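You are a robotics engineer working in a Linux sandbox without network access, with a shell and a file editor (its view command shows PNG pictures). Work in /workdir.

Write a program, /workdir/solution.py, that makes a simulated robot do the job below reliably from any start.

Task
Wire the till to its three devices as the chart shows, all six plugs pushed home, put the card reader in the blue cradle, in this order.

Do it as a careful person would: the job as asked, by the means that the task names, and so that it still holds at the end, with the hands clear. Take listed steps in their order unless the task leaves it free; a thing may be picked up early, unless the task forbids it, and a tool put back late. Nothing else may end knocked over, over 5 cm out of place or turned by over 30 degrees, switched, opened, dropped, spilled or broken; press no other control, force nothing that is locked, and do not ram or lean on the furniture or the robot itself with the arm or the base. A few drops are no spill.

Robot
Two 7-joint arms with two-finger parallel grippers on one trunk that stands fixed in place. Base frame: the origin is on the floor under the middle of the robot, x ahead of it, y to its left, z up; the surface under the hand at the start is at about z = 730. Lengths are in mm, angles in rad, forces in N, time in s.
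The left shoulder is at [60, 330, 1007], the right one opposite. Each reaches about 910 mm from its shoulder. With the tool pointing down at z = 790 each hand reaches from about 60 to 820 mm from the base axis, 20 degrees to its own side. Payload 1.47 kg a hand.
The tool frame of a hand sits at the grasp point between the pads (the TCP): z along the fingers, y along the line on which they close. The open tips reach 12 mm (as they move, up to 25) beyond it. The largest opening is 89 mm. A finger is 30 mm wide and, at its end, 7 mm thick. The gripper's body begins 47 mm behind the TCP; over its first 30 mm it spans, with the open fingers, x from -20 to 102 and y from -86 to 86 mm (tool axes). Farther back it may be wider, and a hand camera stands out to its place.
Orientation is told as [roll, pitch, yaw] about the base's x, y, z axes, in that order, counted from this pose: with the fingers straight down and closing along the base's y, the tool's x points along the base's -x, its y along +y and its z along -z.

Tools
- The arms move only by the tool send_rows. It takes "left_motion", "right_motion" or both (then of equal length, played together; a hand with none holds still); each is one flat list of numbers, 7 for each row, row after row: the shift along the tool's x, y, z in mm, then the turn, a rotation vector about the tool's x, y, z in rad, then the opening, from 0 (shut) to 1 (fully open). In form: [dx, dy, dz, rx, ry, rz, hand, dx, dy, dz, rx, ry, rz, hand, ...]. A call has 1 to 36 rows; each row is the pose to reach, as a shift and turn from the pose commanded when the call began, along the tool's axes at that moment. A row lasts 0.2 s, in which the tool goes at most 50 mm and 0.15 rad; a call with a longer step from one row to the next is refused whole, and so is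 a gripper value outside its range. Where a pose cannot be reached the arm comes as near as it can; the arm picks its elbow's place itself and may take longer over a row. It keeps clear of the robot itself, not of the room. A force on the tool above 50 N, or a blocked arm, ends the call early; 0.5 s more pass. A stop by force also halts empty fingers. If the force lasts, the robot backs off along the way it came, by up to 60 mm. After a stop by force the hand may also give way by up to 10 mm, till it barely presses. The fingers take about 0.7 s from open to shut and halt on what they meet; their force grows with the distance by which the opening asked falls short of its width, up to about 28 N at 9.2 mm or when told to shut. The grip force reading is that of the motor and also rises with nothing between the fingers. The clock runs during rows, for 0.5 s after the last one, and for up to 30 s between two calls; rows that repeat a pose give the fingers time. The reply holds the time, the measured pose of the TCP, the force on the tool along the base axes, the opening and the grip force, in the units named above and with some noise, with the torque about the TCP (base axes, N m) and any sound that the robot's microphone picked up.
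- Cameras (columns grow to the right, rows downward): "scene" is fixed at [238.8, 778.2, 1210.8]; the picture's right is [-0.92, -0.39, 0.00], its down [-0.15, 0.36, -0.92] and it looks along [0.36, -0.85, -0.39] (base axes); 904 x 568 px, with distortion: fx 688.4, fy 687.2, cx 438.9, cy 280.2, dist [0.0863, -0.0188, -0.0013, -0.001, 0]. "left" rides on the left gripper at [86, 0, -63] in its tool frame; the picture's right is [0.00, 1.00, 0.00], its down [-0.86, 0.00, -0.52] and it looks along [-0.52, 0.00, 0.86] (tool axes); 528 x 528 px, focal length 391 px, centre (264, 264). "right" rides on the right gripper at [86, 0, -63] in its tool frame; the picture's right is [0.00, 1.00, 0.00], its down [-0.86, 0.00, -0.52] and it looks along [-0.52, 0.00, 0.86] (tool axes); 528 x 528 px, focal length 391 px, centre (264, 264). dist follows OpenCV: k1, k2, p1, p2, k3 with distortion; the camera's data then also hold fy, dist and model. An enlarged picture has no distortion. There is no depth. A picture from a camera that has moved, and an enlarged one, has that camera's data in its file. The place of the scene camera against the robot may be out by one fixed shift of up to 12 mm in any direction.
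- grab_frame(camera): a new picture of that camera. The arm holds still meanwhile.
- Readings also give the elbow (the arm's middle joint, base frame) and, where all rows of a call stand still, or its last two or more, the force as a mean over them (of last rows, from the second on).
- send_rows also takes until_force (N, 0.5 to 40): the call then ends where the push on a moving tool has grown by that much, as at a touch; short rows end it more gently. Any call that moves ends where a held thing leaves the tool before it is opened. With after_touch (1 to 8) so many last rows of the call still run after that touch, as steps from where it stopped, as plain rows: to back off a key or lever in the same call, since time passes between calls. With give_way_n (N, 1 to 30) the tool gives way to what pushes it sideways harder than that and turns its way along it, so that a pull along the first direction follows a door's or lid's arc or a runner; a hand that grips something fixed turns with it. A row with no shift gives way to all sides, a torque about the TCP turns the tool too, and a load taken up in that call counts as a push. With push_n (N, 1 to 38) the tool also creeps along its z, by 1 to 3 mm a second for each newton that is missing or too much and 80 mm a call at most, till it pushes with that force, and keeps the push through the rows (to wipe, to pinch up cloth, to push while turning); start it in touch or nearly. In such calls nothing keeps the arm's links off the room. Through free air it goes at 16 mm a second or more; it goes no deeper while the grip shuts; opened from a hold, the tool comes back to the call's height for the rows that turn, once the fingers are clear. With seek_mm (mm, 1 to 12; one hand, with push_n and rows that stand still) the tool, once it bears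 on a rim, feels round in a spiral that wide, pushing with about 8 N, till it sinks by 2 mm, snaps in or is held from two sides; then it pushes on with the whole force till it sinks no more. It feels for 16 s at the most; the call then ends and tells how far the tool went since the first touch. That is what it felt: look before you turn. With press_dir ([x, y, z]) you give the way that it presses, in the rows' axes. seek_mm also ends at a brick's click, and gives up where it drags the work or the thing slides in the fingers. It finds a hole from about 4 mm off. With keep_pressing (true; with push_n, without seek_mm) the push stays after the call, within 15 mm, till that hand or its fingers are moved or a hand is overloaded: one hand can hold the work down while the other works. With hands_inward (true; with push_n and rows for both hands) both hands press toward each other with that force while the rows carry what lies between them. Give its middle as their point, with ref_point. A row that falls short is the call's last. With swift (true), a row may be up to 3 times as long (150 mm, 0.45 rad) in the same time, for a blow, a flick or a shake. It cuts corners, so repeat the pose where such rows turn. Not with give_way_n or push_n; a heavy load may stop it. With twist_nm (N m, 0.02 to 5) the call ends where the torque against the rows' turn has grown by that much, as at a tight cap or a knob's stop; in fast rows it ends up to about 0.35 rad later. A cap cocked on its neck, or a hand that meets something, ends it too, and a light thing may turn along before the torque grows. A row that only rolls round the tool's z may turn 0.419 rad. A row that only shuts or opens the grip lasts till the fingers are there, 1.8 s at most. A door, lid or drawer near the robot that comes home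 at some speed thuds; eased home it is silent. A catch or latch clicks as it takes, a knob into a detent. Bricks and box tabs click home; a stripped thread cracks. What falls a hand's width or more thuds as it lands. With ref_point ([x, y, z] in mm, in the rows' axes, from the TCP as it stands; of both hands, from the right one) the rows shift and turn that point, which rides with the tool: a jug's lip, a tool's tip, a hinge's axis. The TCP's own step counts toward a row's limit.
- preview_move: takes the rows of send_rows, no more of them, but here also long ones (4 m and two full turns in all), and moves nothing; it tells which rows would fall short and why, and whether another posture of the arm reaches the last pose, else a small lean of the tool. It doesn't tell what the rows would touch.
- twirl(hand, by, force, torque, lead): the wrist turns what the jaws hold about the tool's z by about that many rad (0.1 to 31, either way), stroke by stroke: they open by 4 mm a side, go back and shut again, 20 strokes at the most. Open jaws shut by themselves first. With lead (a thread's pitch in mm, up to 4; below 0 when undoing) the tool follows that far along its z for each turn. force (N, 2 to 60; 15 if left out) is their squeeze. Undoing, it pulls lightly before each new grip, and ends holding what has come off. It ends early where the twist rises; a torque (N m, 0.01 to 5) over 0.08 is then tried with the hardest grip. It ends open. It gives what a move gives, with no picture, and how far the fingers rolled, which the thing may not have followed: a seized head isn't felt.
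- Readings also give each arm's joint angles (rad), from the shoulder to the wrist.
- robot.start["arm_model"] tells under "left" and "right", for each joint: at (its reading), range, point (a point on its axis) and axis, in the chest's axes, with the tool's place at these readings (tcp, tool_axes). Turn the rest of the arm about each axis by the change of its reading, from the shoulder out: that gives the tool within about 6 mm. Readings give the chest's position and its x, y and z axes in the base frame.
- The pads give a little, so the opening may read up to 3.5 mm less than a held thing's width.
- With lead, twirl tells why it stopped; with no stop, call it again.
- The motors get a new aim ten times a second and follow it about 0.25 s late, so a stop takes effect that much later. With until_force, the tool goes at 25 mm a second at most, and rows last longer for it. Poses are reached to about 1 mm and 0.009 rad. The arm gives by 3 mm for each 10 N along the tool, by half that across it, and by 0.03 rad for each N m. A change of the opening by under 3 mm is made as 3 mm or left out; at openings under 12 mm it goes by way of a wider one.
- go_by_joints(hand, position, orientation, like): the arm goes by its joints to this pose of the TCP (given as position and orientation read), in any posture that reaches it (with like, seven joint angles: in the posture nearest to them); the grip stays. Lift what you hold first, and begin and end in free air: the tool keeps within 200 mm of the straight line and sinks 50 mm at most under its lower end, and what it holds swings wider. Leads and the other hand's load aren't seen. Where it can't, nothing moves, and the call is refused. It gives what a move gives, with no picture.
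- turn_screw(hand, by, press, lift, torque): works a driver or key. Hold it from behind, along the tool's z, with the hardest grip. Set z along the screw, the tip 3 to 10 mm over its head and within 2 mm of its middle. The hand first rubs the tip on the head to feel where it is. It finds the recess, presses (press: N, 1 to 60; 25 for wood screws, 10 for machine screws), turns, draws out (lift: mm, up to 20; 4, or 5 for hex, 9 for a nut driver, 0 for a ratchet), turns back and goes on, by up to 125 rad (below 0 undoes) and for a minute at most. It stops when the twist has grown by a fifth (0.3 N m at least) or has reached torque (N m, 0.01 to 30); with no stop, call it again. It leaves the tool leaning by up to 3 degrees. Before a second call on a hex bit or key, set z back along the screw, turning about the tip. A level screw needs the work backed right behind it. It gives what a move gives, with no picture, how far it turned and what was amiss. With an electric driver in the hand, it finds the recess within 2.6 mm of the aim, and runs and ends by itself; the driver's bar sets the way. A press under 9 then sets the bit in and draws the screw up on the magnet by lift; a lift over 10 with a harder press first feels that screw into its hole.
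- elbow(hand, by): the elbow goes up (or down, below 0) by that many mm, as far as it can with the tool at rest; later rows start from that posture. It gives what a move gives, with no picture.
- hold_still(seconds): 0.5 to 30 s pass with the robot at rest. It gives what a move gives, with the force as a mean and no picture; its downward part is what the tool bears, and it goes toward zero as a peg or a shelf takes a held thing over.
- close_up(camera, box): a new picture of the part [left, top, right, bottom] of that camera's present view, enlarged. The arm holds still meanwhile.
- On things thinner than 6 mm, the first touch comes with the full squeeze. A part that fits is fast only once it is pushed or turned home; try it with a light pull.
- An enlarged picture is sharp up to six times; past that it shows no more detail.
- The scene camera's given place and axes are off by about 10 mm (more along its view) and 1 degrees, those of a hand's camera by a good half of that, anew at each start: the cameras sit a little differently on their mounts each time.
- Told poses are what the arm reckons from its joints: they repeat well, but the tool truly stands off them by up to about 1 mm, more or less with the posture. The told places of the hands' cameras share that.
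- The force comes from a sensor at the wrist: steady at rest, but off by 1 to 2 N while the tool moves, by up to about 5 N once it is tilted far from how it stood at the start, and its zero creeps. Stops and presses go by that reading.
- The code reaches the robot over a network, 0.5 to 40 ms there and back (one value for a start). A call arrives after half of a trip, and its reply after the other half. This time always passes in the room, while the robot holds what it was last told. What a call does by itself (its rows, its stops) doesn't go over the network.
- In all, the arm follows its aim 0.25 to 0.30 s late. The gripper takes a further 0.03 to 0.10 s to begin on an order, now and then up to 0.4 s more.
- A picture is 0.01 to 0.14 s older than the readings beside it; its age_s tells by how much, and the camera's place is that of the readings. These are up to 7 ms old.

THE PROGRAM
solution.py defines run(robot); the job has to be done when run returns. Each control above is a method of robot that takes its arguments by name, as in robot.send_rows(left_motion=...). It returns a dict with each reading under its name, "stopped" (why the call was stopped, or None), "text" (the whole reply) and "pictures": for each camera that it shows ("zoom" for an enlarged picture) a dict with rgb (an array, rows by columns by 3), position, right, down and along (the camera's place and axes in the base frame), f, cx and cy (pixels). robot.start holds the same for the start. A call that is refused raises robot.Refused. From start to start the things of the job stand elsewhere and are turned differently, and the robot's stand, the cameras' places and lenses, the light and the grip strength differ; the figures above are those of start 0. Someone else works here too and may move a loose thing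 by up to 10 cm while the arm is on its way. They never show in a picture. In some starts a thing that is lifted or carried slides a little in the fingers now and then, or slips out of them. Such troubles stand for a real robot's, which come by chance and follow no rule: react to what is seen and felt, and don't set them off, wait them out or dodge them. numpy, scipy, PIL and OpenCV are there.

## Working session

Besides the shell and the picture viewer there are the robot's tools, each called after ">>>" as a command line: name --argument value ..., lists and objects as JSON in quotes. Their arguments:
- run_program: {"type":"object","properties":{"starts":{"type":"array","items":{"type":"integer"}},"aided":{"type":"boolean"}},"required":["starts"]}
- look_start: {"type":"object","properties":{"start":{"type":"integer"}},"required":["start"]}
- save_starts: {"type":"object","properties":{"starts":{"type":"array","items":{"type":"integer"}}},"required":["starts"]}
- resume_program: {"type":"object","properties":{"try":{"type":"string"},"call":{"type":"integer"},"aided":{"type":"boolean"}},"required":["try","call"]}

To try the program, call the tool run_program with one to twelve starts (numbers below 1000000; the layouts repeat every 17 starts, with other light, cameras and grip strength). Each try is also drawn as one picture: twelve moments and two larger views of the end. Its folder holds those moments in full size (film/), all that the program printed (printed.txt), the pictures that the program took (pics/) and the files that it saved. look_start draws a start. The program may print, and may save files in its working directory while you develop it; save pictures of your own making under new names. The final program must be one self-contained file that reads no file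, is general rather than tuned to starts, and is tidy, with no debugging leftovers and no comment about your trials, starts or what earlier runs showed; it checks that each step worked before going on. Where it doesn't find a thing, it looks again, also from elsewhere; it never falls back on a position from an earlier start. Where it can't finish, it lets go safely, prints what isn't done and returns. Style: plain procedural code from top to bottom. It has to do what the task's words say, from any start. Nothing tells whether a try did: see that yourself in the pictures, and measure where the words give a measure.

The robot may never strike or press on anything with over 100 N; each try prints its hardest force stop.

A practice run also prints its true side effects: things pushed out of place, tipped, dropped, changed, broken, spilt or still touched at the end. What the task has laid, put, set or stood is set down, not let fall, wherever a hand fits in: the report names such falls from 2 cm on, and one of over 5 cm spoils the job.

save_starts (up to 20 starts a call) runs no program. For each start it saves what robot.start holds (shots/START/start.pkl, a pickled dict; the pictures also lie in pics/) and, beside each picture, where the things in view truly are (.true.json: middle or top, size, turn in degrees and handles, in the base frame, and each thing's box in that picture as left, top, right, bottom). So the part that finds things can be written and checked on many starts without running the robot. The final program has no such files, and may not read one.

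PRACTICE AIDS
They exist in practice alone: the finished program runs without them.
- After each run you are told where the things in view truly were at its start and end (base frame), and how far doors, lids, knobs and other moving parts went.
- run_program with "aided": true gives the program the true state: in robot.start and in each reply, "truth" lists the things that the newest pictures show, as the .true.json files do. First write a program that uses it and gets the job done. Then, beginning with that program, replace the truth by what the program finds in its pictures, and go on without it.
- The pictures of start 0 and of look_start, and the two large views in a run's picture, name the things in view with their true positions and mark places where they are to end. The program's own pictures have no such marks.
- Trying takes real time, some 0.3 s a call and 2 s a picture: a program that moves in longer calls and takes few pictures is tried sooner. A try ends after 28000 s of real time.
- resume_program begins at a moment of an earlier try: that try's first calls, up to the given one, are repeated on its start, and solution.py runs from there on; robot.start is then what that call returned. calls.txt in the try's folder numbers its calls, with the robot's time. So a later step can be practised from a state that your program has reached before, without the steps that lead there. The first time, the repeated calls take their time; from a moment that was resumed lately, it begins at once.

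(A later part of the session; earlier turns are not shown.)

```bash
cd /workdir && awk '/^DO insert_plug red .*call 347/,/^DO insert_plug red .*call 571/' runs/012_start55/log.txt | grep -v "^   [0-9]" | cut -c1-170 | head -150
```

```text
DO insert_plug red ('red', 'cradle') right [-7.    1.2   0.17  0.  ] [ 561. -245.  738.]  call 347
  reaim [-2.7 -9.4  0. ] 0.252
  touch True 732.4
  width 15.2
  in hand [1.02 0.36 1.48] [-0.009  0.303 -0.013] 0.55
socket red [ 656.92 -214.28  754.4 ] [2.28 0.26 1.61] 1 0.36
  cam in tool [ 86.63   0.4  -63.16] [1.8 0.7 1.1]
  saved d11_hand real 833
  socket slid [ 1.07 -0.02 -0.46]
  try ('red', 'cradle') 0 0
  press [-11.1   0.2   0. ] [ 0.  -0.2  0. ]  [ 0.004  0.001 -0.009]
  press [-9.8  0.1  0.1] [ 0.4  0.2 -0.1]  [ 0.006  0.001 -0.008]
  press [-9.8 -0.2  0. ] [0.3 0.2 0.1]  [ 0.004  0.001 -0.009]
  press [-8.6 -0.2 -0.3] [ 0.   0.3 -0.1]  [ 0.004  0.001 -0.009]
  press [-7.7  0.3 -0.1] [-0.1 -0.2 -0.5]  [ 0.004  0.001 -0.009]
  press [-6.5 -0.  -0.5] [ 0.  -0.2 -0.3]  [ 0.004  0.001 -0.009]
  press [-4.9 -0.3 -0.2] [ 0.   0.2 -0.3]  [ 0.006  0.001 -0.009]
  press [-4.1  0.3 -0.3] [ 0.2  0.2 -0.3]  [ 0.004  0.001 -0.009]
  press [-3.6 -0.2 -0.3] [-2.3 -0.5  0.9]  [ 0.004  0.002 -0.01 ]
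  press [-3.6 -0.2 -0.3] [-2.4 -0.6  1.2]  [ 0.004  0.002 -0.01 ]
  press [-3.6 -0.2 -0.3] [-5.3 -0.9  2.4]  [ 0.004  0.004 -0.01 ]
  press [-3.7 -0.3 -0.3] [-8.4 -1.6  3.5]  [ 0.002  0.006 -0.01 ]
  press [-3.6 -0.2 -0.3] [-10.2  -0.8   3.3]  [ 0.002  0.01  -0.008]
  press [-3.6 -0.3 -0.3] [-10.   -0.8   3.3]  [ 0.002  0.01  -0.01 ]
  press [-3.6 -0.3 -0.2] [-13.1  -0.6   4.5]  [ 0.002  0.011 -0.008]
  face error 5.4
  try ('red', 'cradle') 0 0
  press [-11.4  -0.6   0. ] [ 0.  -0.1  0.2]  [-0.002 -0.003 -0.001]
  press [-10.6   0.   -0.1] [0.1 0.4 0.4]  [-0.002 -0.003 -0.001]
  press [-9.5 -0.2 -0.1] [-0.3  0.2 -0.1]  [-0.002 -0.003 -0.   ]
  press [-9.5 -0.5 -0.2] [-0.2  0.   0. ]  [-0.002 -0.003 -0.001]
  press [-9.5 -0.2 -0.7] [-3.1  0.5 -0.6]  [-0.004  0.001 -0.001]
  press [-9.5 -0.2 -0.6] [-6.3  0.5  0.5]  [-0.002  0.003  0.002]
  press [-9.4 -0.2 -0.6] [-8.1 -0.2  1.2]  [-0.004  0.004 -0.   ]
  press [-9.4 -0.2 -0.5] [-11.1   0.    2.3]  [-0.004  0.006 -0.   ]
  press [-9.4 -0.2 -0.5] [-11.2  -0.2   2.7]  [-0.004  0.006 -0.   ]
  press [-9.5 -0.2 -0.5] [-14.   -0.4   4. ]  [-0.003  0.008 -0.001]
  face error -0.5
  try ('red', 'cradle') 0 1.8
  press [-12.1  -1.1   2. ] [-0.2  0.  -0.1]  [-0.002 -0.001  0.001]
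  press [-11.   -0.9   1.6] [ 0.1 -0.1  0.1]  [-0.002 -0.001  0.001]
  press [-9.5 -1.1  1.9] [ 0.   0.1 -0.3]  [-0.002 -0.001  0.001]
  press [-9.6 -1.1  1.7] [-0.3  0.1  0. ]  [-0.002 -0.001  0.001]
  press [-9.  -1.4  1.9] [-1.3  0.   0.5]  [-0.002 -0.001  0.001]
  press [-9.  -1.4  1.9] [-3.6  0.2  1.1]  [-0.004  0.001 -0.   ]
  press [-8.8 -0.9  1.9] [-6.3 -0.4  2.1]  [-0.003  0.003 -0.001]
  press [-8.7 -0.6  1.9] [-7.3 -0.7  1.7]  [-0.004  0.004 -0.001]
  press [-8.7 -0.7  1.9] [-8.   0.1  1.9]  [-0.004  0.006  0.001]
  press [-8.7 -0.8  1.9] [-11.3   0.1   3.3]  [-0.004  0.008  0.003]
  press [-8.6 -0.7  2. ] [-13.   -0.3   3.8]  [-0.005  0.01   0.001]
  face error 0.3
  try ('red', 'cradle') 0 -1.8
  press [-12.2   0.4  -1.8] [-0.3 -0.1  0.1]  [ 0.008 -0.002  0.005]
  press [-12.2   0.3  -1.8] [-0.5 -0.1 -0.1]  [ 0.006 -0.002  0.006]
  press [-10.7  -0.   -1.9] [-0.3 -0.5 -0.3]  [ 0.008 -0.002  0.007]
  press [-9.3 -0.1 -1.8] [-0.3  0.2 -0.2]  [ 0.006 -0.002  0.006]
  press [-9.   0.1 -2.3] [-3.2 -0.3  0.6]  [ 0.006 -0.001  0.006]
  press [-9.   0.1 -2.3] [-2.9  0.2  0.2]  [ 0.006 -0.001  0.006]
  press [-9.   0.3 -2.4] [-5.4 -0.4  1.5]  [0.006 0.001 0.006]
  press [-8.9  0.3 -2.5] [-7.9  0.1  1.8]  [0.006 0.004 0.006]
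  press [-8.9  0.3 -2.5] [-10.4  -0.1   2.9]  [0.004 0.006 0.005]
  press [-8.9  0.3 -2.5] [-10.4  -0.2   2.8]  [0.004 0.006 0.005]
  press [-8.8  0.3 -2.6] [-12.7  -0.9   2.1]  [0.004 0.01  0.007]
  face error 0.1
  try ('red', 'cradle') 1.7 0
  press [-11.9   1.8   0.4] [ 0.2 -0.5  0.1]  [-0.    -0.006  0.005]
  press [-10.4   1.7   0.5] [-0.2 -0.2  0.1]  [-0.    -0.006  0.005]
  press [-9.6  2.2  0.2] [ 0.2 -0.4  0.2]  [-0.    -0.006  0.005]
  press [-9.3  1.4  0.2] [-0.2 -0.1  0.2]  [-0.    -0.006  0.005]
  press [-9.3  1.6  0.1] [-2.2 -1.1  0.7]  [-0.002 -0.004  0.004]
  press [-9.2  1.7 -0.2] [-5.2 -0.9  1.8]  [-0.002 -0.003  0.004]
  press [-9.3  1.7 -0.2] [-7.8 -1.5  1.8]  [-0.002  0.001  0.006]
  press [-9.3  1.7 -0.2] [-10.8  -1.6   2.9]  [-0.004  0.003  0.005]
  press [-9.3  1.7 -0.2] [-10.9  -1.7   2.9]  [-0.004  0.003  0.005]
  press [-9.3  1.7 -0.2] [-13.   -1.    2.4]  [-0.003  0.007  0.007]
  face error -0.3
  try ('red', 'cradle') -1.7 0
  press [-11.8  -1.2  -0.2] [-0.3  0.  -0.1]  [-0.    -0.006  0.005]
  press [-10.2  -1.5  -0.1] [-0.3  0.   0. ]  [-0.    -0.005  0.005]
  press [-9.5 -0.8 -0.1] [ 0.1 -0.2  0. ]  [-0.001 -0.006  0.004]
  press [-9.1 -1.5 -0.9] [-1.9 -0.9  0. ]  [-0.002 -0.002  0.004]
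  press [-9.1 -1.4 -0.9] [-3.9 -0.9  0.4]  [-0.002 -0.001  0.006]
  press [-9.1 -1.4 -0.9] [-7.  -0.9  1.9]  [-0.002  0.001  0.006]
  press [-9.1 -1.4 -0.9] [-8.1 -1.1  0.9]  [-0.004  0.005  0.005]
  press [-9.1 -1.5 -0.9] [-9.2 -0.3  1.5]  [-0.002  0.005  0.008]
  press [-9.1 -1.4 -0.8] [-11.2  -1.    2.1]  [-0.004  0.006  0.007]
  press [-9.  -1.4 -0.8] [-14.3  -1.5   3.3]  [-0.004  0.008  0.006]
  face error -0.1
  try ('red', 'cradle') 0 3.6
  press [-12.6  -0.1   3.5] [0.2 0.  0.6]  [-0.005 -0.001 -0.005]
  press [-11.4  -0.2   3.2] [-0.1 -0.4  0.6]  [-0.005 -0.001 -0.005]
  press [-10.6   0.4   3.2] [-0.1 -0.2  0.1]  [-0.005 -0.001 -0.005]
  press [-9.9 -0.2  3.3] [ 0.  -0.1  0.3]  [-0.005 -0.001 -0.005]
  press [-9.  0.  4.] [-5.4  0.8  4.6]  [-0.005 -0.002 -0.003]
  press [-8.   0.   4.4] [-2.1  0.5  1.3]  [-0.005 -0.001 -0.003]
  press [-7.5  0.   4.4] [-3.   0.7  1.1]  [-0.005  0.001 -0.003]
  press [-6.8  0.2  4.4] [-4.3  0.7  1.8]  [-0.006  0.001 -0.005]
  press [-6.3  0.1  4.4] [-5.7  1.2  1.7]  [-0.007  0.003 -0.004]
  press [-6.2  0.3  4.4] [-8.8  0.2  3.1]  [-0.007  0.003 -0.004]
  press [-6.2  0.3  4.5] [-8.  0.  2.]  [-0.007  0.006 -0.003]
  press [-6.2  0.3  4.6] [-11.   -0.1   2.9]  [-0.008  0.006 -0.004]
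  press [-6.2  0.4  4.5] [-13.2  -0.8   3.8]  [-0.008  0.008 -0.004]
  press [-6.2  0.3  4.6] [-13.1   0.1   2.5]  [-0.008  0.01  -0.003]
  press [-6.2  0.3  4.6] [-15.   -0.1   3.6]  [-0.008  0.012 -0.003]
  press [-6.1  0.2  4.6] [-18.   -0.5   4.8]  [-0.01   0.013 -0.004]
  press [-6.2  0.2  4.6] [-19.8  -0.4   4.8]  [-0.01   0.018 -0.004]
  press [-6.1  0.3  4.7] [-21.5  -0.9   5.5]  [-0.01   0.018 -0.005]
  press [-6.   0.2  4.6] [-21.2  -0.1   4.4]  [-0.01   0.022 -0.003]
  press [-5.8  0.1  4.7] [-23.5  -1.3   5. ]  [-0.01   0.022 -0.003]
  press [-5.8  0.   4.7] [-25.4  -1.2   4.9]  [-0.011  0.026 -0.003]
  press [-5.5  0.   4.7] [-26.1  -0.3   4.9]  [-0.012  0.025 -0.001]
  press [-5.3  0.1  4.8] [-28.3  -1.1   5.9]  [-0.012  0.027 -0.001]
  press [-5.3  0.2  4.8] [-28.6  -0.3   4.7]  [-0.011  0.031 -0.001]
  press [-5.2  0.1  4.8] [-30.5  -0.7   5.4]  [-0.013  0.031 -0.001]
  press [-5.1  0.1  4.9] [-32.7  -0.9   5.3]  [-0.013  0.034 -0.001]
  seated? ('red', 'cradle') [-5.28  0.26  2.62] [-0.004  0.102 -0.009] 1.0
RESULT False
  seated? ('blue', 'printer') [1.36 1.31 0.03] [ 0.02   0.005 -0.   ] 0.95
  seated? ('red', 'till') [-3.09  1.26 -0.12] [0.033 0.013 0.027] 0.85
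  seated? ('red', 'cradle') [-6.49 -0.13 -0.38] [-0.007  0.034  0.013] 0.95
reader [ 486.  -452.6  740.4] -2.1 [ 0.01 -0.01] 0.0 0.82 0.57
  covering {}
SCENE 3 [('b', -192, 176, 8, -27, 1.93), ('y', -190, -150, 8, -20, 1.9), ('y', -75, 124, 8, 21, 1.95)]
  saved d12_scene real 1042
DO insert_plug red ('red', 'cradle') right [-7.   17.7   0.17  0.  ] [ 638. -214.  754.]  call 520
  reaim [0.  0.2 0. ] 0.0
  width 15.2
  press [-5.3  0.2  0. ] [-3.  -0.2  1.2]  [-0.     0.001 -0.   ]
  press [-5.3  0.2  0.1] [-5.  -0.8  2.1]  [-0.     0.001 -0.   ]
  press [-5.3  0.3  0.1] [-8.1 -1.   3.6]  [0.    0.005 0.   ]
  press [-5.3  0.2  0.1] [-10.3  -0.9   3.1]  [-0.002  0.008 -0.   ]
  press [-5.3  0.2  0.2] [-10.1  -0.8   3. ]  [-0.002  0.008 -0.   ]
  press [-5.3  0.2  0.2] [-13.1  -1.1   4.4]  [-0.002  0.01  -0.   ]
  press [-5.3  0.2  0.3] [-14.   -1.5   3.4]  [-0.002  0.014 -0.   ]
  press [-5.3  0.2  0.2] [-15.2  -0.6   3.7]  [-0.002  0.015  0.002]
  press [-5.   0.4  0. ] [-18.2  -0.7   4.9]  [-0.002  0.017  0.002]
  press [-5.1  0.4  0.1] [-19.7  -1.3   4.3]  [-0.004  0.02   0.001]
  press [-5.   0.4  0. ] [-22.4  -1.5   5.6]  [-0.004  0.024  0.001]
  press [-5.   0.3  0.1] [-22.5  -0.9   4.3]  [-0.004  0.026  0.002]
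  press [-5.   0.4  0.1] [-24.3  -1.5   5.1]  [-0.004  0.028  0.002]
  press [-4.9  0.3  0.2] [-26.2  -1.6   5. ]  [-0.004  0.031  0.005]
  press [-4.9  0.3  0.1] [-27.1  -0.9   5.2]  [-0.004  0.033  0.004]
  press [-4.9  0.1  0.3] [-27.8  -1.3   4.9]  [-0.005  0.035  0.004]
  press [-4.8  0.1  0.4] [-31.1  -1.6   5.8]  [-0.005  0.038  0.004]
RESULT False
  seated? ('blue', 'printer') [1.54 1.13 0.02] [0.023 0.003 0.005] 0.9
  seated? ('red', 'till') [-3.19  1.47 -0.08] [0.028 0.012 0.026] 0.8
reader [ 486.2 -452.9  740.5] -2.1 [ 0.01 -0.01] 0.0 0.83 0.57
  covering {}
SCENE 3 [('b', -192, 175, 8, -27, 1.93), ('r', -45, -210, 8, -36, 1.8), ('y', -190, -149, 8, -20, 1.9), ('y', -75, 124, 8, 21, 1.95)]
```

```bash
cd /workdir && awk '/^DO cradle_reader .*call 543/,/^DO insert_plug red .*call 747/' runs/012_start66/log.txt | cut -c1-190 | grep -v "go_b" | head -130
```

```text
DO cradle_reader   right [-0.   11.5   0.33  1.  ] [ 571. -386.  743.]  call 543
   714 r send [606.7, -386.2, 853.5] [0.003, -0.332, 3.131] F[0.8, 0.4, 1.2] w88.9 j3,7 0.0,-0.07   
  reaim [2.9 1.1 0. ] 0.013
   716 r send [601.6, -384.5, 829.0] [-0.003, -0.333, -3.133] F[0.8, 0.2, 1.1] w67.6 j3,7 0.003,-0.084   
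   717 r send [591.8, -385.8, 800.1] [0.004, -0.328, -3.135] F[0.8, 0.2, 1.0] w67.6 j3,7 0.0,-0.08   
   719 r send [582.8, -384.6, 773.5] [-0.004, -0.333, -3.133] F[0.8, 0.1, 1.1] w67.6 j3,7 0.002,-0.084 {'until_force': 4.0}  
   720 r send [580.6, -385.8, 767.8] [0.005, -0.328, -3.134] F[0.6, 0.3, 0.8] w67.6 j3,7 -0.002,-0.079 {'until_force': 4.0}  
   722 r send [580.5, -385.8, 767.9] [0.004, -0.328, -3.134] F[0.7, 0.3, 1.9] w56.4 j3,7 0.0,-0.08   
   724 r send [580.0, -385.7, 802.9] [0.004, -0.33, -3.134] F[0.8, 0.3, -0.9] w56.4 j3,7 0.0,-0.082 {'until_force': 5.5}  
   735 r send [619.0, -115.2, 802.6] [0.008, -0.358, 0.0] F[-1.7, -0.2, -0.9] w56.4 j3,7 0.478,-2.117 {'until_force': 5.5}  
  reader in hand [11.3  0.8 -3.5] [0.004 0.003 0.006] 0.17
  reader in hand [18.6  0.7 -6.5] [ 0.006 -0.192  0.007] 0.11
  reader in hand [ 6.9  4.3 -1.7] [-0.043  0.173  0.118] 0.2
  reader in hand [ 0.4 -0.2  0.4] [ 0.011 -0.393  0.   ] 0.06
  reader in hand [-3.4 -3.8  0.7] [ 0.04   0.347 -0.048] 0.24
  reader in hand [ 0.1  0.3 -4.8] [ 0.004 -0.001 -0.016] 0.12
  reader in hand [  4.9   0.2 -10.8] [ 0.003 -0.173 -0.008] 0.13
  reader in hand [-12.3  -0.8  -1.5] [ 0.001  0.129 -0.02 ] 0.15
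  reader in hand [ 7.1  0.4 -9.8] [-0.006 -0.404  0.014] 0.2
  reader in hand [ 0.9 -2.9 -2. ] [ 0.04   0.4   -0.076] 0.22
  reader in hand [11.5  0.3 -3.5] [ 0.002  0.004 -0.004] 0.16
  reader in hand [13.1  0.9 -3.2] [-0.04  -0.214  0.003] 0.07
  reader in hand [32.8 -1.8 -9.1] [ 0.012  0.424 -0.065] 0.21
  reader in hand [ 8.6 -0.1  0.2] [ 0.002 -0.403 -0.   ] 0.05
  reader in hand [26.8 -2.1 -7.9] [ 0.019  0.427 -0.067] 0.21
  reader in hand [10.2 -0.1 -4.8] [ 0.031 -0.025 -0.014] 0.14
  reader in hand [16.5 -0.3 -8.2] [ 0.004 -0.137 -0.01 ] 0.17
  reader in hand [17.   5.5 -6.7] [-0.057  0.245  0.124] 0.18
  reader in hand [10.8 -0.4 -7.7] [ 0.004 -0.401 -0.012] 0.21
  reader in hand [ 1.1 -2.9 -2.1] [ 0.037  0.402 -0.076] 0.22
  reader in hand [ 0.6  0.4 -2.7] [ 0.022  0.041 -0.01 ] 0.13
  reader in hand [14.6  0.8 -7.4] [-0.003 -0.142  0.005] 0.16
  reader in hand [-12.7   3.6   2.5] [-0.036  0.171  0.063] 0.26
  reader in hand [-5.6 -0.4 -1.4] [ 0.015 -0.398 -0.004] 0.17
  reader in hand [-1.9 -3.4 -0.3] [ 0.047  0.368 -0.065] 0.24
  reader in hand [-16.8   0.6  -5.6] [ 0.002 -0.016 -0.014] 0.16
  reader in hand [  3.    0.3 -10.4] [ 0.009 -0.167 -0.01 ] 0.13
  reader in hand [-4.8 -2.1 -7.6] [0.002 0.175 0.006] 0.15
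  reader in hand [-7.8  0.6 -9.3] [-0.006 -0.441  0.019] 0.16
  reader in hand [ 13.3  -2.2 -10.9] [-0.021  0.653 -0.057] 0.19
   744 r send [619.6, -114.1, 821.6] [-0.007, -0.354, 0.004] F[-1.2, -0.3, -1.6] w56.4 j3,7 0.511,-2.155 {'until_force': 5.5}  
   751 r send [784.8, -113.8, 821.5] [-0.007, -0.354, 0.005] F[-1.2, -0.4, -1.4] w56.4 j3,7 0.492,-2.484 {'until_force': 5.5}  
  reader in hand [-0.5 -1.8 -1.9] [ 0.026 -0.01  -0.032] 0.09
  reader in hand [ 0.9 -1.  -4.8] [-0.    -0.276 -0.028] 0.09
  reader in hand [-6.8 -1.5  4.6] [ 0.008  0.247 -0.048] 0.09
  reader in hand [-0.6 -0.9  0.1] [ 0.009 -0.416 -0.011] 0.07
  reader in hand [-3.1 -3.1  2.7] [-0.005  0.413 -0.018] 0.13
  reader in hand [-4.3 -0.9 -9.2] [ 0.025 -0.119 -0.04 ] 0.12
  reader in hand [-3.  -0.6 -9.9] [ 0.009 -0.24  -0.034] 0.18
  reader in hand [ -7.2  -3.1 -11. ] [ 0.03   0.069 -0.017] 0.16
  reader in hand [ 0.8 -0.  -7.3] [-0.003 -0.404  0.004] 0.21
  reader in hand [ -9.8  -2.7 -14.8] [ 0.048 -0.033 -0.009] 0.16
  reader in hand [20.  -1.7 -7.5] [ 0.029 -0.012 -0.016] 0.1
  reader in hand [13.  -1.1 -4.6] [ 0.004 -0.267 -0.021] 0.11
  reader in hand [12.1 -1.6  1. ] [ 0.012  0.304 -0.036] 0.07
  reader in hand [ 8.7 -0.2 -0.1] [-0.03  -0.407 -0.022] 0.08
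  reader in hand [ 7.8 -1.8  2.2] [ 0.003  0.436 -0.036] 0.08
  reader in hand [10.  -1.5 -6.5] [ 0.025  0.032 -0.029] 0.1
  reader in hand [  8.2  -0.6 -13.4] [ 0.004 -0.287 -0.028] 0.18
  reader in hand [ 16.   -1.7 -13.3] [ 0.036  0.153 -0.023] 0.1
  reader in hand [ 9.3 -0.5 -5.6] [ 0.002 -0.39  -0.014] 0.08
  reader in hand [ -6.9  -3.1 -10.9] [ 0.031  0.077 -0.016] 0.16
  reader in hand [-6.7 -0.9 -5.5] [ 0.018 -0.087 -0.043] 0.12
  reader in hand [-14.4  -1.9   0.1] [ 0.056 -0.256 -0.028] 0.09
  reader in hand [-18.6  -0.5  -5.5] [ 0.026 -0.043 -0.053] 0.18
  reader in hand [-7.3 -0.6  0.7] [ 0.002 -0.385 -0.022] 0.06
  reader in hand [-4.9 -3.1 -8.8] [ 0.028  0.16  -0.015] 0.16
  reader in hand [-18.5  -0.5  -5.5] [ 0.025 -0.041 -0.051] 0.17
  reader in hand [ -1.9  -0.4 -10.9] [ 0.021 -0.243 -0.039] 0.19
  reader in hand [-10.   -2.7 -14.8] [ 0.044 -0.033 -0.008] 0.16
  reader in hand [ -6.1   0.9 -10.2] [-0.007 -0.441  0.012] 0.14
  reader in hand [-14.3  -0.7 -16.6] [ 0.011  0.022 -0.042] 0.11
   758 r send [783.7, -114.2, 819.8] [0.003, -0.349, 0.0] F[-0.4, -0.3, 2.1] w55.9 j3,7 0.497,-2.485 {'until_force': 5.5}  
   760 r send [784.5, -113.6, 804.5] [0.003, -0.353, -0.004] F[0.5, 0.0, 4.8] w55.9 j3,7 0.483,-2.471 {'until_force': 4.0}  
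   761 r send [783.9, -113.8, 798.9] [0.002, -0.353, -0.004] F[-0.1, -0.1, 1.2] w55.9 j3,7 0.478,-2.463 {'until_force': 3.0} stopped in row 7 (right hand): the force on the tool changed by a
  lowered [-0.5  0.8  4.3]
   762 r send [783.8, -113.9, 798.8] [0.002, -0.352, 0.005] F[-1.1, -0.4, 0.1] w70.5 j3,7 0.482,-2.473   
   764 r send [776.7, -114.7, 817.8] [0.002, -0.352, 0.005] F[-1.3, -0.3, 0.2] w70.5 j3,7 0.494,-2.466 {'until_force': 8.0}  
   765 r send [759.2, -114.7, 864.0] [0.002, -0.352, 0.005] F[-0.8, -0.8, -0.1] w70.5 j3,7 0.527,-2.463   
   766 r send [713.0, -115.4, 953.6] [0.0, -0.355, 0.003] F[-1.3, -0.3, 0.7] w88.4 j3,7 0.611,-2.47   
   769 r send [715.5, -115.4, 925.9] [-0.002, -0.227, -0.002] F[-0.8, -0.2, 0.3] w88.4 j3,7 0.244,-2.663   
reader [ 738.8 -113.6  789.8] 3.14 [ 0.3 -0. ] 29.401205834665802 0.63 0.65
  in cradle? [-53.3   1.6  15.7] [ 0.296 -0.     0.955]
RESULT False
   772 r send [700.7, -115.4, 954.9] [-0.002, -0.227, -0.002] F[-0.6, -0.4, 0.2] w88.4 j3,7 0.258,-2.662   
   774 r send [534.0, -229.9, 1048.8] [0.002, 0.0, 0.0] F[-0.1, 0.0, 0.4] w88.4 j3,7 0.145,-2.932   
   779 r send [533.5, -23.1, 1049.1] [0.002, 0.0, 0.0] F[-0.2, -0.2, 0.5] w88.4 j3,7 0.04,-2.56   
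   782 r send [321.4, -519.4, 1059.8] [-0.002, 0.002, -1.023] F[0.0, 0.0, 0.5] w88.4 j3,7 -0.178,-2.649   
   786 l send [533.9, 359.8, 1048.9] [0.001, 0.0, 0.002] F[0.1, -1.2, 0.9] w88.9 j3,7 -1.443,-3.033   
  seated? ('blue', 'printer') [ 1.03  0.96 -0.13] [0.028 0.013 0.008] 0.95
  seated? ('blue', 'till') [ 0.98  0.84 -0.35] [-0.     0.018 -0.012] 0.95
  seated? ('red', 'till') [ 0.27 -0.46 -0.31] [0.037 0.015 0.026] 0.95
  seated? ('red', 'cradle') [ 0.26 -0.63 -0.02] [-0.026  0.005 -0.008] 0.95
  seated? ('yellow', 'till') [-0.04 -0.78 -0.31] [0.046 0.014 0.02 ] 0.95
  seated? ('yellow', 'scanner') [ 0.92  0.1  -0.31] [-0.011  0.019 -0.001] 0.95
reader [ 792.3 -374.8  745.7] -1.71 [0.27 0.08] 0.0 0.59 0.31
reader [811.8  29.5 739.4] -1.55 [-0.03  0.07] 0.0 0.59 0.37
reader [ 789.9 -373.7  748.2] -1.71 [0.28 0.08] 16.0 0.59 0.31
reader [794.3  29.4 755.7] -1.52 [-0.06  0.04] 16.0 0.6 0.35
reader [829.9 681.1 758.3] 1.46 [0.1  0.09] 16.0 0.56 0.34
reader [ 739.8 -112.9  788.5] 3.14 [ 0.29 -0.  ] 32.0 0.61 0.57
  covering {'r<y': 7.4}
SCENE 3 []
  saved d17_scene real 1119
DO cradle_reader   right [-0.   55.32  0.33  1.  ] [ 740. -113.  789.]  call 586
   800 l send [319.9, 519.8, 1059.8] [0.003, 0.005, 1.037] F[0.2, -1.2, 1.4] w88.9 j3,7 -0.18,-2.637   
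   805 r send [704.0, -111.8, 896.4] [0.002, -0.332, 0.0] F[-1.1, -0.4, 0.2] w88.4 j3,7 0.07,-2.642   
  reaim [-0.9 -1.2  0. ] 0.001
   807 r send [710.6, -113.8, 873.1] [-0.004, -0.323, -0.004] F[-1.0, -0.3, 0.3] w80.3 j3,7 0.066,-2.635   
   808 r send [720.7, -114.9, 844.3] [0.002, -0.332, -0.004] F[-1.1, -0.2, 0.4] w80.3 j3,7 0.063,-2.63   
   810 r send [729.8, -113.7, 818.0] [0.004, -0.332, 0.004] F[-1.0, 0.0, 0.3] w80.3 j3,7 0.065,-2.634 {'until_force': 4.0}  
   811 r send [731.8, -113.7, 811.0] [-0.004, -0.328, 0.002] F[-1.2, -0.3, 0.4] w80.3 j3,7 0.059,-2.627 {'until_force': 4.0}  
   813 r send [731.9, -113.9, 811.1] [-0.002, -0.328, 0.0] F[-1.1, -0.5, 0.2] w55.9 j3,7 0.059,-2.627   
   814 r send [731.7, -114.2, 825.9] [-0.002, -0.326, 0.0] F[-0.9, -0.5, -1.8] w55.9 j3,7 0.068,-2.634 {'until_force': 5.5}  
   818 r send [668.3, -114.0, 829.2] [-0.003, -0.349, 0.0] F[-0.4, 0.0, 0.0] w55.9 j3,7 0.01,-2.546 {'until_force': 5.5} stopped in row 4 (right hand): the force on the tool changed by as mu
   818 r send [668.3, -113.8, 833.8] [-0.004, -0.344, 0.0] F[-1.0, -0.4, -1.4] w55.9 j3,7 0.017,-2.552 {'until_force': 5.5}  
   821 r send [619.6, -114.3, 834.0] [-0.005, -0.345, 0.0] F[-1.3, -0.2, -1.3] w55.9 j3,7 0.003,-2.475 {'until_force': 5.5}  
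   822 r send [613.9, -113.4, 832.3] [-0.003, -0.636, 0.0] F[-2.0, -0.7, -1.4] w55.9 j3,7 -0.564,-1.841 {'until_force': 5.5}  
   827 r send [726.0, -113.8, 830.9] [0.0, -0.63, 0.0] F[-1.9, -0.7, -1.6] w55.9 j3,7 -0.152,-2.192 {'until_force': 5.5}  
   829 r send [726.4, -114.0, 810.9] [-0.002, -0.63, 0.002] F[-2.0, -0.5, -0.1] w55.9 j3,7 -0.182,-2.155 {'until_force': 4.0} stopped in row 7 (right hand): the force on the tool changed by 
   830 r send [726.4, -114.1, 811.0] [-0.002, -0.63, 0.002] F[-2.1, -0.7, 0.1] w80.3 j3,7 -0.182,-2.155   
   832 r send [714.3, -113.9, 827.5] [-0.002, -0.632, 0.002] F[-1.8, -0.8, -0.2] w80.3 j3,7 -0.185,-2.147 {'until_force': 8.0}  
   833 r send [684.7, -114.2, 867.8] [-0.004, -0.632, 0.002] F[-1.9, -1.0, 0.1] w80.3 j3,7 -0.175,-2.142   
RESULT False
   834 r send [641.3, -114.3, 954.8] [-0.004, -0.63, 0.004] F[-2.0, -0.8, -0.1] w88.4 j3,7 -0.077,-2.244   
   836 r send [533.9, -229.8, 1047.9] [-0.003, 0.005, -0.002] F[0.0, 0.1, 0.8] w88.4 j3,7 -0.049,-2.93   
   839 r send [534.4, -26.7, 1049.2] [0.0, 0.002, 0.0] F[0.1, 0.1, 0.7] w88.4 j3,7 0.04,-2.566   
   845 r send [319.6, -520.3, 1060.3] [-0.002, 0.002, -1.03] F[-0.2, 0.0, 0.7] w88.4 j3,7 -0.183,-2.644   
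   848 l send [533.5, 360.5, 1049.0] [0.0, 0.002, -0.005] F[0.0, -1.0, 1.4] w88.9 j3,7 -1.442,-3.035   
  seated? ('blue', 'printer') [ 1.15  1.22 -0.13] [0.023 0.021 0.013] 1.0
```

```bash
cd /workdir && grep -E "^DO insert_plug red|in hand|socket red|face error|RESULT|socket slid|touch|reaim|width|seated\? \('red', 'cradle" runs/012_start55/log.txt | awk '/call 347/{f=1} f' | cut -c1-140 | awk '/^DO/{p=/cradle/} p' | uniq | head -130; ls runs/012_start55/*.jpg | head -60
```

```text
DO insert_plug red ('red', 'cradle') right [-7.    1.2   0.17  0.  ] [ 561. -245.  738.]  call 347
  reaim [-2.7 -9.4  0. ] 0.252
  touch True 732.4
  width 15.2
  in hand [1.02 0.36 1.48] [-0.009  0.303 -0.013] 0.55
socket red [ 656.92 -214.28  754.4 ] [2.28 0.26 1.61] 1 0.36
  socket slid [ 1.07 -0.02 -0.46]
  face error 5.4
  face error -0.5
  face error 0.3
  face error 0.1
  face error -0.3
  face error -0.1
  seated? ('red', 'cradle') [-5.28  0.26  2.62] [-0.004  0.102 -0.009] 1.0
RESULT False
  seated? ('red', 'cradle') [-6.49 -0.13 -0.38] [-0.007  0.034  0.013] 0.95
DO insert_plug red ('red', 'cradle') right [-7.   17.7   0.17  0.  ] [ 638. -214.  754.]  call 520
  reaim [0.  0.2 0. ] 0.0
  width 15.2
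RESULT False
DO insert_plug red ('red', 'cradle') right [-7.    1.2   0.17  0.  ] [ 612. -210.  737.]  call 571
  reaim [ 3.8 -5.9  0. ] 0.041
  touch True 732.6
  width 14.7
  in hand [1.07 0.28 1.49] [-0.003  0.317 -0.009] 0.5
socket red [ 658.26 -214.37  753.95] [ 0.27 -0.08  0.01] 1 0.34
  socket slid [ 0.31 -0.   -0.14]
  face error 7.9
  face error -0.6
  face error 1.6
  face error -1.2
  face error -0.4
  face error 0.1
  seated? ('red', 'cradle') [-6.15  0.15  3.22] [-0.004  0.101 -0.009] 1.0
RESULT False
  seated? ('red', 'cradle') [-7.27 -0.21 -0.4 ] [-0.012  0.034  0.014] 0.95
DO insert_plug red ('red', 'cradle') right [-7.   17.7   0.17  0.  ] [ 637. -214.  754.]  call 744
  reaim [0.2 0.4 0. ] 0.0
  width 15.2
  seated? ('red', 'cradle') [-5.92  0.62  0.39] [ 0.005  0.019 -0.009] 0.15
RESULT False
  reaim [ 0.1 -0.7  0. ] 0.001
  touch True 730.0
  width 18.9
RESULT True
  reaim [ 1.3 -0.4  0. ] 0.002
  touch True 729.9
  width 19.2
RESULT True
  reaim [ 0.8 -8.9  0. ] 0.462
RESULT False
  reaim [0.1 0.1 0. ] 0.0
  touch True 732.4
RESULT True
DO insert_plug red ('red', 'cradle') right [-7.    1.2   0.17  0.  ] [ 564. -161.  737.]  call 916
  reaim [ 0.2 -7.2  0. ] 0.142
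  touch True 732.5
  width 15.2
  in hand [1.17 0.4  1.66] [-0.     0.319 -0.014] 0.5
socket red [ 657.76 -214.3   754.16] [-0.81  0.08  0.35] 1 0.35
  socket slid [ 0.48 -0.   -0.22]
  face error 7.4
  face error -1.0
  face error 2.5
  face error -2.6
  face error -0.2
  face error -0.1
  seated? ('red', 'cradle') [-5.54  0.32  2.58] [ 0.004  0.078 -0.01 ] 1.0
RESULT False
  seated? ('red', 'cradle') [-6.67 -0.18 -0.33] [-0.002  0.029  0.014] 0.95
DO insert_plug red ('red', 'cradle') right [-7.   17.7   0.17  0.  ] [ 638. -214.  754.]  call 1088
  reaim [-0.1  0.1  0. ] 0.0
  width 15.2
RESULT False
  reaim [-0.  -0.2  0. ] 0.0
  touch True 732.6
RESULT True
DO insert_plug red ('red', 'cradle') right [-7.    1.2   0.17  0.  ] [ 576. -143.  737.]  call 1174
  reaim [ 2.5 -6.6  0. ] 0.08
  touch True 732.6
  width 14.7
  in hand [1.26 0.32 1.83] [ 0.001  0.314 -0.012] 0.45
socket red [ 658.05 -214.39  754.1 ] [-0.19 -0.09  0.16] 1 0.36
  socket slid [ 0.39 -0.   -0.17]
  face error 7.2
  face error -1.3
  face error 2.7
  face error -2.4
  face error -0.1
  face error -0.2
  face error 2.6
  face error -2.2
RESULT False
DO insert_plug red ('red', 'cradle') right [-7.    1.2   0.17  0.  ] [ 548. -211.  737.]  call 1344
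  reaim [ 3.9 -1.7  0. ] 0.011
  touch True 732.4
  width 15.2
  in hand [0. 0. 0.] [0. 0. 0.] 0.0
socket red [ 657.76 -214.38  754.24] [-0.68  0.02  0.32] 1 0.34
  socket slid [ 0.62 -0.   -0.27]
RESULT False
  reaim [ 2.  -5.8  0. ] 0.202
  width 14.7
RESULT True
DO insert_plug red ('red', 'cradle') right [-7.    1.2   0.17  0.  ] [ 557. -178.  737.]  call 1414
  reaim [4.7 1.3 0. ] 0.032
  touch True 732.3
  width 15.2
  in hand [0. 0. 0.] [0. 0. 0.] 0.0
socket red [ 658.09 -214.16  754.22] [-0.29  0.23  0.25] 1 0.38
  socket slid [-3.34  0.02  1.44]
RESULT False
DO insert_plug red ('red', 'cradle') right [-7.    1.2   0.17  0.  ] [ 547. -210.  739.]  call 1451
  reaim [ 3.5 -1.6  0. ] 0.023
  touch True 732.1
  width 15.2
  in hand [2.05 0.38 3.16] [-0.001  0.17   0.007] 0.45
socket red [ 657.17 -214.39  754.42] [ 2.41 -0.25 -1.23] 1 0.36
  socket slid [-2.67  0.05  1.18]
  face error 6.1
  face error 0.3
  face error 0.2
  face error -0.0
  face error -0.1
  face error 0.4
  face error -0.6
  face error 0.2
RESULT False
DO insert_plug red ('red', 'cradle') right [-7.    1.2   0.17  0.  ] [ 548. -209.  739.]  call 1624
  reaim [ 3.4 -1.   0. ] 0.033
runs/012_start55/d01_scene.jpg
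runs/012_start55/d02_scene.jpg
runs/012_start55/d03_hand.jpg
runs/012_start55/d04_scene.jpg
runs/012_start55/d05_scene.jpg
runs/012_start55/d06_scene.jpg
runs/012_start55/d07_scene.jpg
runs/012_start55/d08_scene.jpg
runs/012_start55/d09_hand.jpg
runs/012_start55/d10_scene.jpg
runs/012_start55/d11_hand.jpg
runs/012_start55/d12_scene.jpg
runs/012_start55/d13_scene.jpg
runs/012_start55/d14_hand.jpg
runs/012_start55/d15_scene.jpg
runs/012_start55/d16_scene.jpg
runs/012_start55/d17_scene.jpg
runs/012_start55/d18_scene.jpg
runs/012_start55/d19_scene.jpg
runs/012_start55/d20_scene.jpg
runs/012_start55/d21_hand.jpg
runs/012_start55/d22_scene.jpg
runs/012_start55/d23_scene.jpg
runs/012_start55/d24_scene.jpg
runs/012_start55/d25_hand.jpg
runs/012_start55/d26_scene.jpg
runs/012_start55/d27_hand.jpg
runs/012_start55/d28_scene.jpg
runs/012_start55/d29_scene.jpg
runs/012_start55/d30_hand.jpg
runs/012_start55/d31_scene.jpg
runs/012_start55/d32_hand.jpg
runs/012_start55/d33_scene.jpg
runs/012_start55/d34_hand.jpg
runs/012_start55/d35_scene.jpg
runs/012_start55/d36_scene.jpg
runs/012_start55/d37_scene.jpg
runs/012_start55/d38_hand.jpg
runs/012_start55/d39_scene.jpg
runs/012_start55/d40_hand.jpg
runs/012_start55/d41_scene.jpg
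runs/012_start55/d42_hand.jpg
runs/012_start55/d43_scene.jpg
runs/012_start55/d44_hand.jpg
runs/012_start55/d45_scene.jpg
runs/012_start55/d46_scene.jpg
```

```bash
cd /workdir && cat src/d_sockets.py; head -30 runs/012_start55/log.txt | cut -c1-200; for d in runs/012_start*; do grep -h "fix" $d/log.txt | head -4 | tr '\n' ' '; echo; done
```

```text
# ---------------------------------------------------------------- sockets

def socket_layers(colour, across, up, blur):
    """Shares of hole, rim and face at these offsets from a socket's middle."""
    lead = LEADS[colour]
    distance = box_distance(np.stack([across, up], axis=-1), np.array(lead["hole"]) / 2, lead["corner"])
    hole, within_rim = special.ndtr(-distance / blur), special.ndtr((SOCKET_RIM - distance) / blur)
    return np.stack([hole, within_rim - hole, 1 - within_rim], axis=-1)


def socket_patch(colour, step, margin):
    half = np.round((np.array(LEADS[colour]["hole"]) / 2 + margin) / step).astype(int)
    return np.meshgrid(np.arange(-half[0], half[0] + 1) * step, np.arange(-half[1], half[1] + 1) * step)


def socket_templates(colour, step, blur, margin):
    """The socket's look on a dark, a grey and a light face."""
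    layers = socket_layers(colour, *socket_patch(colour, step, margin), blur)
    return [(layers @ [0, 1, face]).astype(np.float32) for face in (0.1, 0.45, 1.1)]


def likeness(image, template, grain):
    """Normalised correlation round each pixel; contrast below `grain` counts for little."""
    size = template.shape[::-1]
    kernel = template - template.mean()
    spread = cv2.blur(image * image, size) - cv2.blur(image, size) ** 2
    product = cv2.filter2D(image, -1, kernel / np.linalg.norm(kernel))
    return product / np.sqrt(template.size * (np.maximum(spread, 0) + grain ** 2))


def face_grid(x, across, up):
    return np.stack(np.broadcast_arrays(x, across[None, :], up[:, None]), axis=-1)


def find_till(views):
    """Sweep an upright plane through the room for the till's three sockets; gives the middle one's place."""
    step = 1.25
    across, up = np.arange(-500, 760, step), np.arange(725, 785, step)
    templates = {colour: socket_templates(colour, step, 0.8, 4.0)[-1] for colour in LEADS}
    best_score, best_place = 0.0, None
    for x in np.arange(520, 840, 3.0):
        scores = {colour: np.zeros((len(up), len(across))) for colour in LEADS}
        for view in views:
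            seen = np.flatnonzero(in_picture(view, pixels(view, face_grid(x, across, up[[len(up) // 2]])))[0])
            if len(seen) > 40:
                part = slice(seen[0], seen[-1])
                strip = sample(view["grey"], pixels(view, face_grid(x, across[part], up)))
                for colour in LEADS:
                    scores[colour][:, part] += np.maximum(likeness(strip, templates[colour], 5.0), 0) ** 6
        together = np.prod([np.roll(scores[colour], -round(SOCKET_ROW[colour, "till"] / step), axis=1) for colour in LEADS], axis=0)
        row, column = np.unravel_index(together.argmax(), together.shape)
        if together[row, column] > best_score:
            best_score, best_place = together[row, column], np.array([x, across[column], up[row]])
    print('till', best_place, round(best_score ** (1 / 3), 2))  #D
    return best_place if best_score > 0.5 else None


def socket_misfit(view, colour, middle):
    """What a socket's pattern at this place leaves unexplained in a picture."""
    across, up = socket_patch(colour, 0.2, 2.0)
    spots = pixels(view, middle + across[..., None] * Y + up[..., None] * Z)
    pixel = np.linalg.norm(middle - camera_pose(view)[0]) / view["f"]
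    values = ndimage.map_coordinates(view["grey"], spots.reshape(-1, 2).T[::-1], order=1, mode="nearest", output=float)
    layers = socket_layers(colour, across, up, 0.1 + 0.7 * pixel).reshape(-1, 3)
    levels = np.linalg.lstsq(layers, values, rcond=None)[0]
    return (values - layers @ levels) / (np.linalg.norm(values - values.mean()) + 100)


def find_socket(views, colour, guess, depth_spread):
    """A socket's middle, within some mm of the guess, from the pictures that show it; or None."""
    step = 0.2
    offsets = np.arange(-16, 16, step)
    near = np.abs(offsets) < 7
    grid = face_grid(guess[0], guess[1] + offsets, guess[2] + offsets)
    shown, places = [], []
    for view in views:
        blur = 0.2 + 0.7 * np.linalg.norm(guess - camera_pose(view)[0]) / view["f"]
        face = sample(view["grey"], pixels(view, grid))
        scores = np.max([likeness(face, template, 3.0) for template in socket_templates(colour, step, blur, 2.0)], axis=0)
        scores *= near[:, None] & near & in_picture(view, pixels(view, grid), 10)
        if scores.max() > 0.7:
            shown.append(view)
            places.append(grid[np.unravel_index(scores.argmax(), scores.shape)])
    if not shown:
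        return None
    start = np.median(places, axis=0)

    def misfit(shift):
        return np.r_[np.concatenate([socket_misfit(view, colour, start + shift) for view in shown]), 0.03 * shift[0] / depth_spread]

    fit = least_squares(misfit, np.zeros(3), xtol=1e-3, ftol=1e-5, max_nfev=20)
    print('socket', colour, (start + fit.x).round(2), (start + fit.x - guess).round(2), len(shown), round(float(np.sqrt(2 * fit.cost / len(shown))), 2))  #D
    return start + fit.x


def find_devices():
    """Look along the counter with both hands, set their cameras right and find the row of sockets."""
    views = {hand: [] for hand in SIDE}
    for distance, elevation, reach in ((350, 0.68, 680), (300, 0.85, 720)):
        for hand in SIDE:
            for y, yaw in ((330, 0.15), (200, -0.3), (120, 0.2), (30, -0.35)):
                target = np.array([reach, 80 + SIDE[hand] * y, 780])
                travel(hand, looking_at(target, distance, elevation, SIDE[hand] * yaw))
                views[hand].append(look(hand))
            state["lens"][hand], state["camera_fix"][hand] = views[hand][0], calibrate_camera(views[hand])
            print('fix', hand, np.round(state["camera_fix"][hand], 2))  #D
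        if any(fix is None for fix in state["camera_fix"].values()):
            continue
        every = views["left"] + views["right"]
        middle = find_till(every)
        if middle is None:
            continue
        offsets = {colour: SOCKET_ROW[colour, "till"] * Y for colour in LEADS}
        found = {colour: find_socket(every, colour, middle + offsets[colour], 5.0) for colour in LEADS}
        if all(place is not None for place in found.values()):
            middle = np.mean([found[colour] - offsets[colour] for colour in LEADS], axis=0)
            state["origin"] = middle - SOCKET_HEIGHT * Z
            state["table"] = state["origin"][2]
            state["sockets"] = {socket: middle + offset * Y for socket, offset in SOCKET_ROW.items()}
            return True
    return False


   2 r go_b [319.9, -519.7, 1060.0] [0.002, 0.0, -0.225] F[-0.4, -0.3, 0.3] w88.8 j3,7 0.145,2.655   
   3 r send [320.6, -520.7, 1060.0] [0.002, 0.0, -0.234] F[-0.2, -0.1, 0.2] w88.8 j3,7 0.147,2.662   
   4 l go_b [512.3, 385.1, 970.1] [0.0, -0.347, 0.152] F[0.6, -0.1, 0.1] w88.8 j3,7 -0.899,-2.7   
   5 l send [512.4, 384.8, 970.0] [0.002, -0.347, 0.15] F[0.2, 0.0, 0.1] w88.8 j3,7 -0.897,-2.698   
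   8 l go_b [518.0, 329.8, 969.7] [0.0, -0.344, -0.3] F[0.0, -0.1, -0.1] w88.8 j3,7 -1.077,-2.571   
   9 l send [517.8, 330.0, 969.9] [0.002, -0.344, -0.302] F[0.1, 0.1, 0.1] w88.8 j3,7 -1.077,-2.571   
   12 l go_b [514.4, 166.2, 969.0] [0.0, -0.344, 0.197] F[0.0, -0.3, 0.2] w88.8 j3,7 0.003,-2.342   
   13 l send [512.7, 166.7, 970.5] [0.0, -0.345, 0.204] F[-0.1, -0.3, 0.1] w88.8 j3,7 0.003,-2.332   
   16 l go_b [520.8, 168.3, 969.5] [0.0, -0.349, -0.347] F[0.2, -0.3, 0.0] w88.8 j3,7 -1.189,-2.688   
   17 l send [520.8, 168.4, 969.6] [0.002, -0.349, -0.347] F[-0.2, -0.3, 0.0] w88.8 j3,7 -1.189,-2.688   
fix left [-1.32  3.46  1.41 -6.43 11.89  7.19]
   21 l go_b [319.8, 519.9, 1060.3] [-0.003, -0.002, 1.03] F[-0.1, -0.5, -0.1] w88.8 j3,7 -0.178,-2.648   
   22 l send [320.0, 519.9, 1060.2] [-0.003, -0.002, 1.03] F[-0.1, -0.4, 0.0] w88.8 j3,7 -0.178,-2.648   
   24 r go_b [512.6, -225.0, 969.9] [0.0, -0.346, -0.154] F[0.4, 0.3, 0.1] w88.8 j3,7 1.086,2.669   
   25 r send [512.3, -224.2, 969.6] [0.0, -0.345, -0.145] F[-0.3, 0.0, 0.1] w88.8 j3,7 1.086,2.66   
   28 r go_b [517.6, -170.2, 969.7] [0.0, -0.344, 0.304] F[0.1, -0.1, 0.0] w88.8 j3,7 1.203,2.679   
   29 r send [517.8, -170.1, 969.8] [-0.002, -0.346, 0.3] F[-0.7, -0.3, -0.3] w88.8 j3,7 1.204,2.683   
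   36 r go_b [513.7, -6.4, 969.5] [0.002, -0.346, -0.201] F[0.2, 0.2, 0.2] w88.8 j3,7 0.068,-2.023   
   37 r send [513.6, -6.5, 969.5] [0.002, -0.346, -0.201] F[-0.2, -0.2, -0.1] w88.8 j3,7 0.07,-2.021   
   39 r go_b [520.8, -8.0, 969.9] [0.002, -0.346, 0.351] F[-0.2, -0.5, 0.6] w88.8 j3,7 0.26,-2.73   
   40 r send [520.8, -7.9, 969.8] [0.002, -0.346, 0.349] F[-0.3, -0.1, 0.2] w88.8 j3,7 0.26,-2.728   
fix right [ 1.54 -0.24 -4.71 -3.41  2.19  7.97]
till [655.     1.25 753.75] 1.84
socket blue [654.51  75.26 751.64] [-0.49 -0.99 -2.11] 6 0.62
socket red [6.5485e+02 4.4000e-01 7.5286e+02] [-0.15 -0.81 -0.89] 5 0.67
socket yellow [654.57 -74.34 753.87] [-0.43 -0.59  0.12] 5 0.54
   50 r go_b [484.5, -329.6, 1048.5] [0.004, 0.0, 0.002] F[0.1, 0.2, 0.2] w88.8 j3,7 -1.117,-2.679   
   51 r send [484.5, -329.4, 1048.9] [0.002, -0.002, 0.002] F[0.0, -0.1, 0.1] w88.8 j3,7 -1.117,-2.679   
   54 r go_b [484.2, -124.4, 1048.1] [-0.002, -0.004, -0.002] F[-0.2, 0.5, -0.4] w88.8 j3,7 -0.099,-2.684   
   55 r send [484.8, -124.3, 1048.9] [0.004, 0.002, -0.003] F[0.1, 0.2, 0.0] w88.8 j3,7 -0.103,-2.688   
fix left [-1.98 -2.99  1.17  3.01  1.54  7.31] fix right [-1.18  2.08  4.14 -2.59 -9.83 -1.61] 
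fix left [-0.41  3.69 22.39  7.05 -6.29  3.49] fix right [-1.23  2.3  -6.41  5.94  0.54 -6.42] 
fix left [ 0.02 -6.2   1.46  7.05 11.25  8.63] fix right [-6.54 -4.34  7.18 -6.2  -1.12  2.92] 
fix left [-1.32  3.46  1.41 -6.43 11.89  7.19] fix right [ 1.54 -0.24 -4.71 -3.41  2.19  7.97] 
fix left [ 3.12 -5.57 11.15 -7.85  6.13 -0.95] fix right [ 1.34 -2.73 -8.73  6.22 -3.73 -7.45] 
fix left [-4.78 -2.53  5.32  4.76  2.79  6.97] fix right [-4.61 -7.22 -6.22 -3.42  5.2  -1.39] 
fix left [ 2.96  2.23  1.57 13.27 -4.9   2.52] fix right [ 4.45  2.61  9.05 -7.08  3.99  3.06] 
fix left [-1.07  1.39  1.01 -2.91 -9.87  4.78] fix right [  0.9   -1.82  -3.01 -10.81  -2.75   8.72] 
fix left [  0.81   3.09  11.19 -11.81   9.33  10.5 ] fix right [-0.01  1.47 -5.58 -4.72  1.73 -5.27] 
fix left [ 5.53  0.55 -6.21 -2.85  8.23 -7.24] fix right [ 0.93 -2.56 -3.96 -3.89 -6.78 -4.14] 
fix left [-2.9  -1.55  6.11 -0.55 10.11 -1.29] fix right [-1.36 -1.22  5.02 -5.64 -4.06 -5.12] 
fix left [ 2.06 -0.2  -1.28 -6.37 -5.05  1.44] fix right [-1.9   5.58  0.55 -7.52 -2.79  2.9 ] 
```

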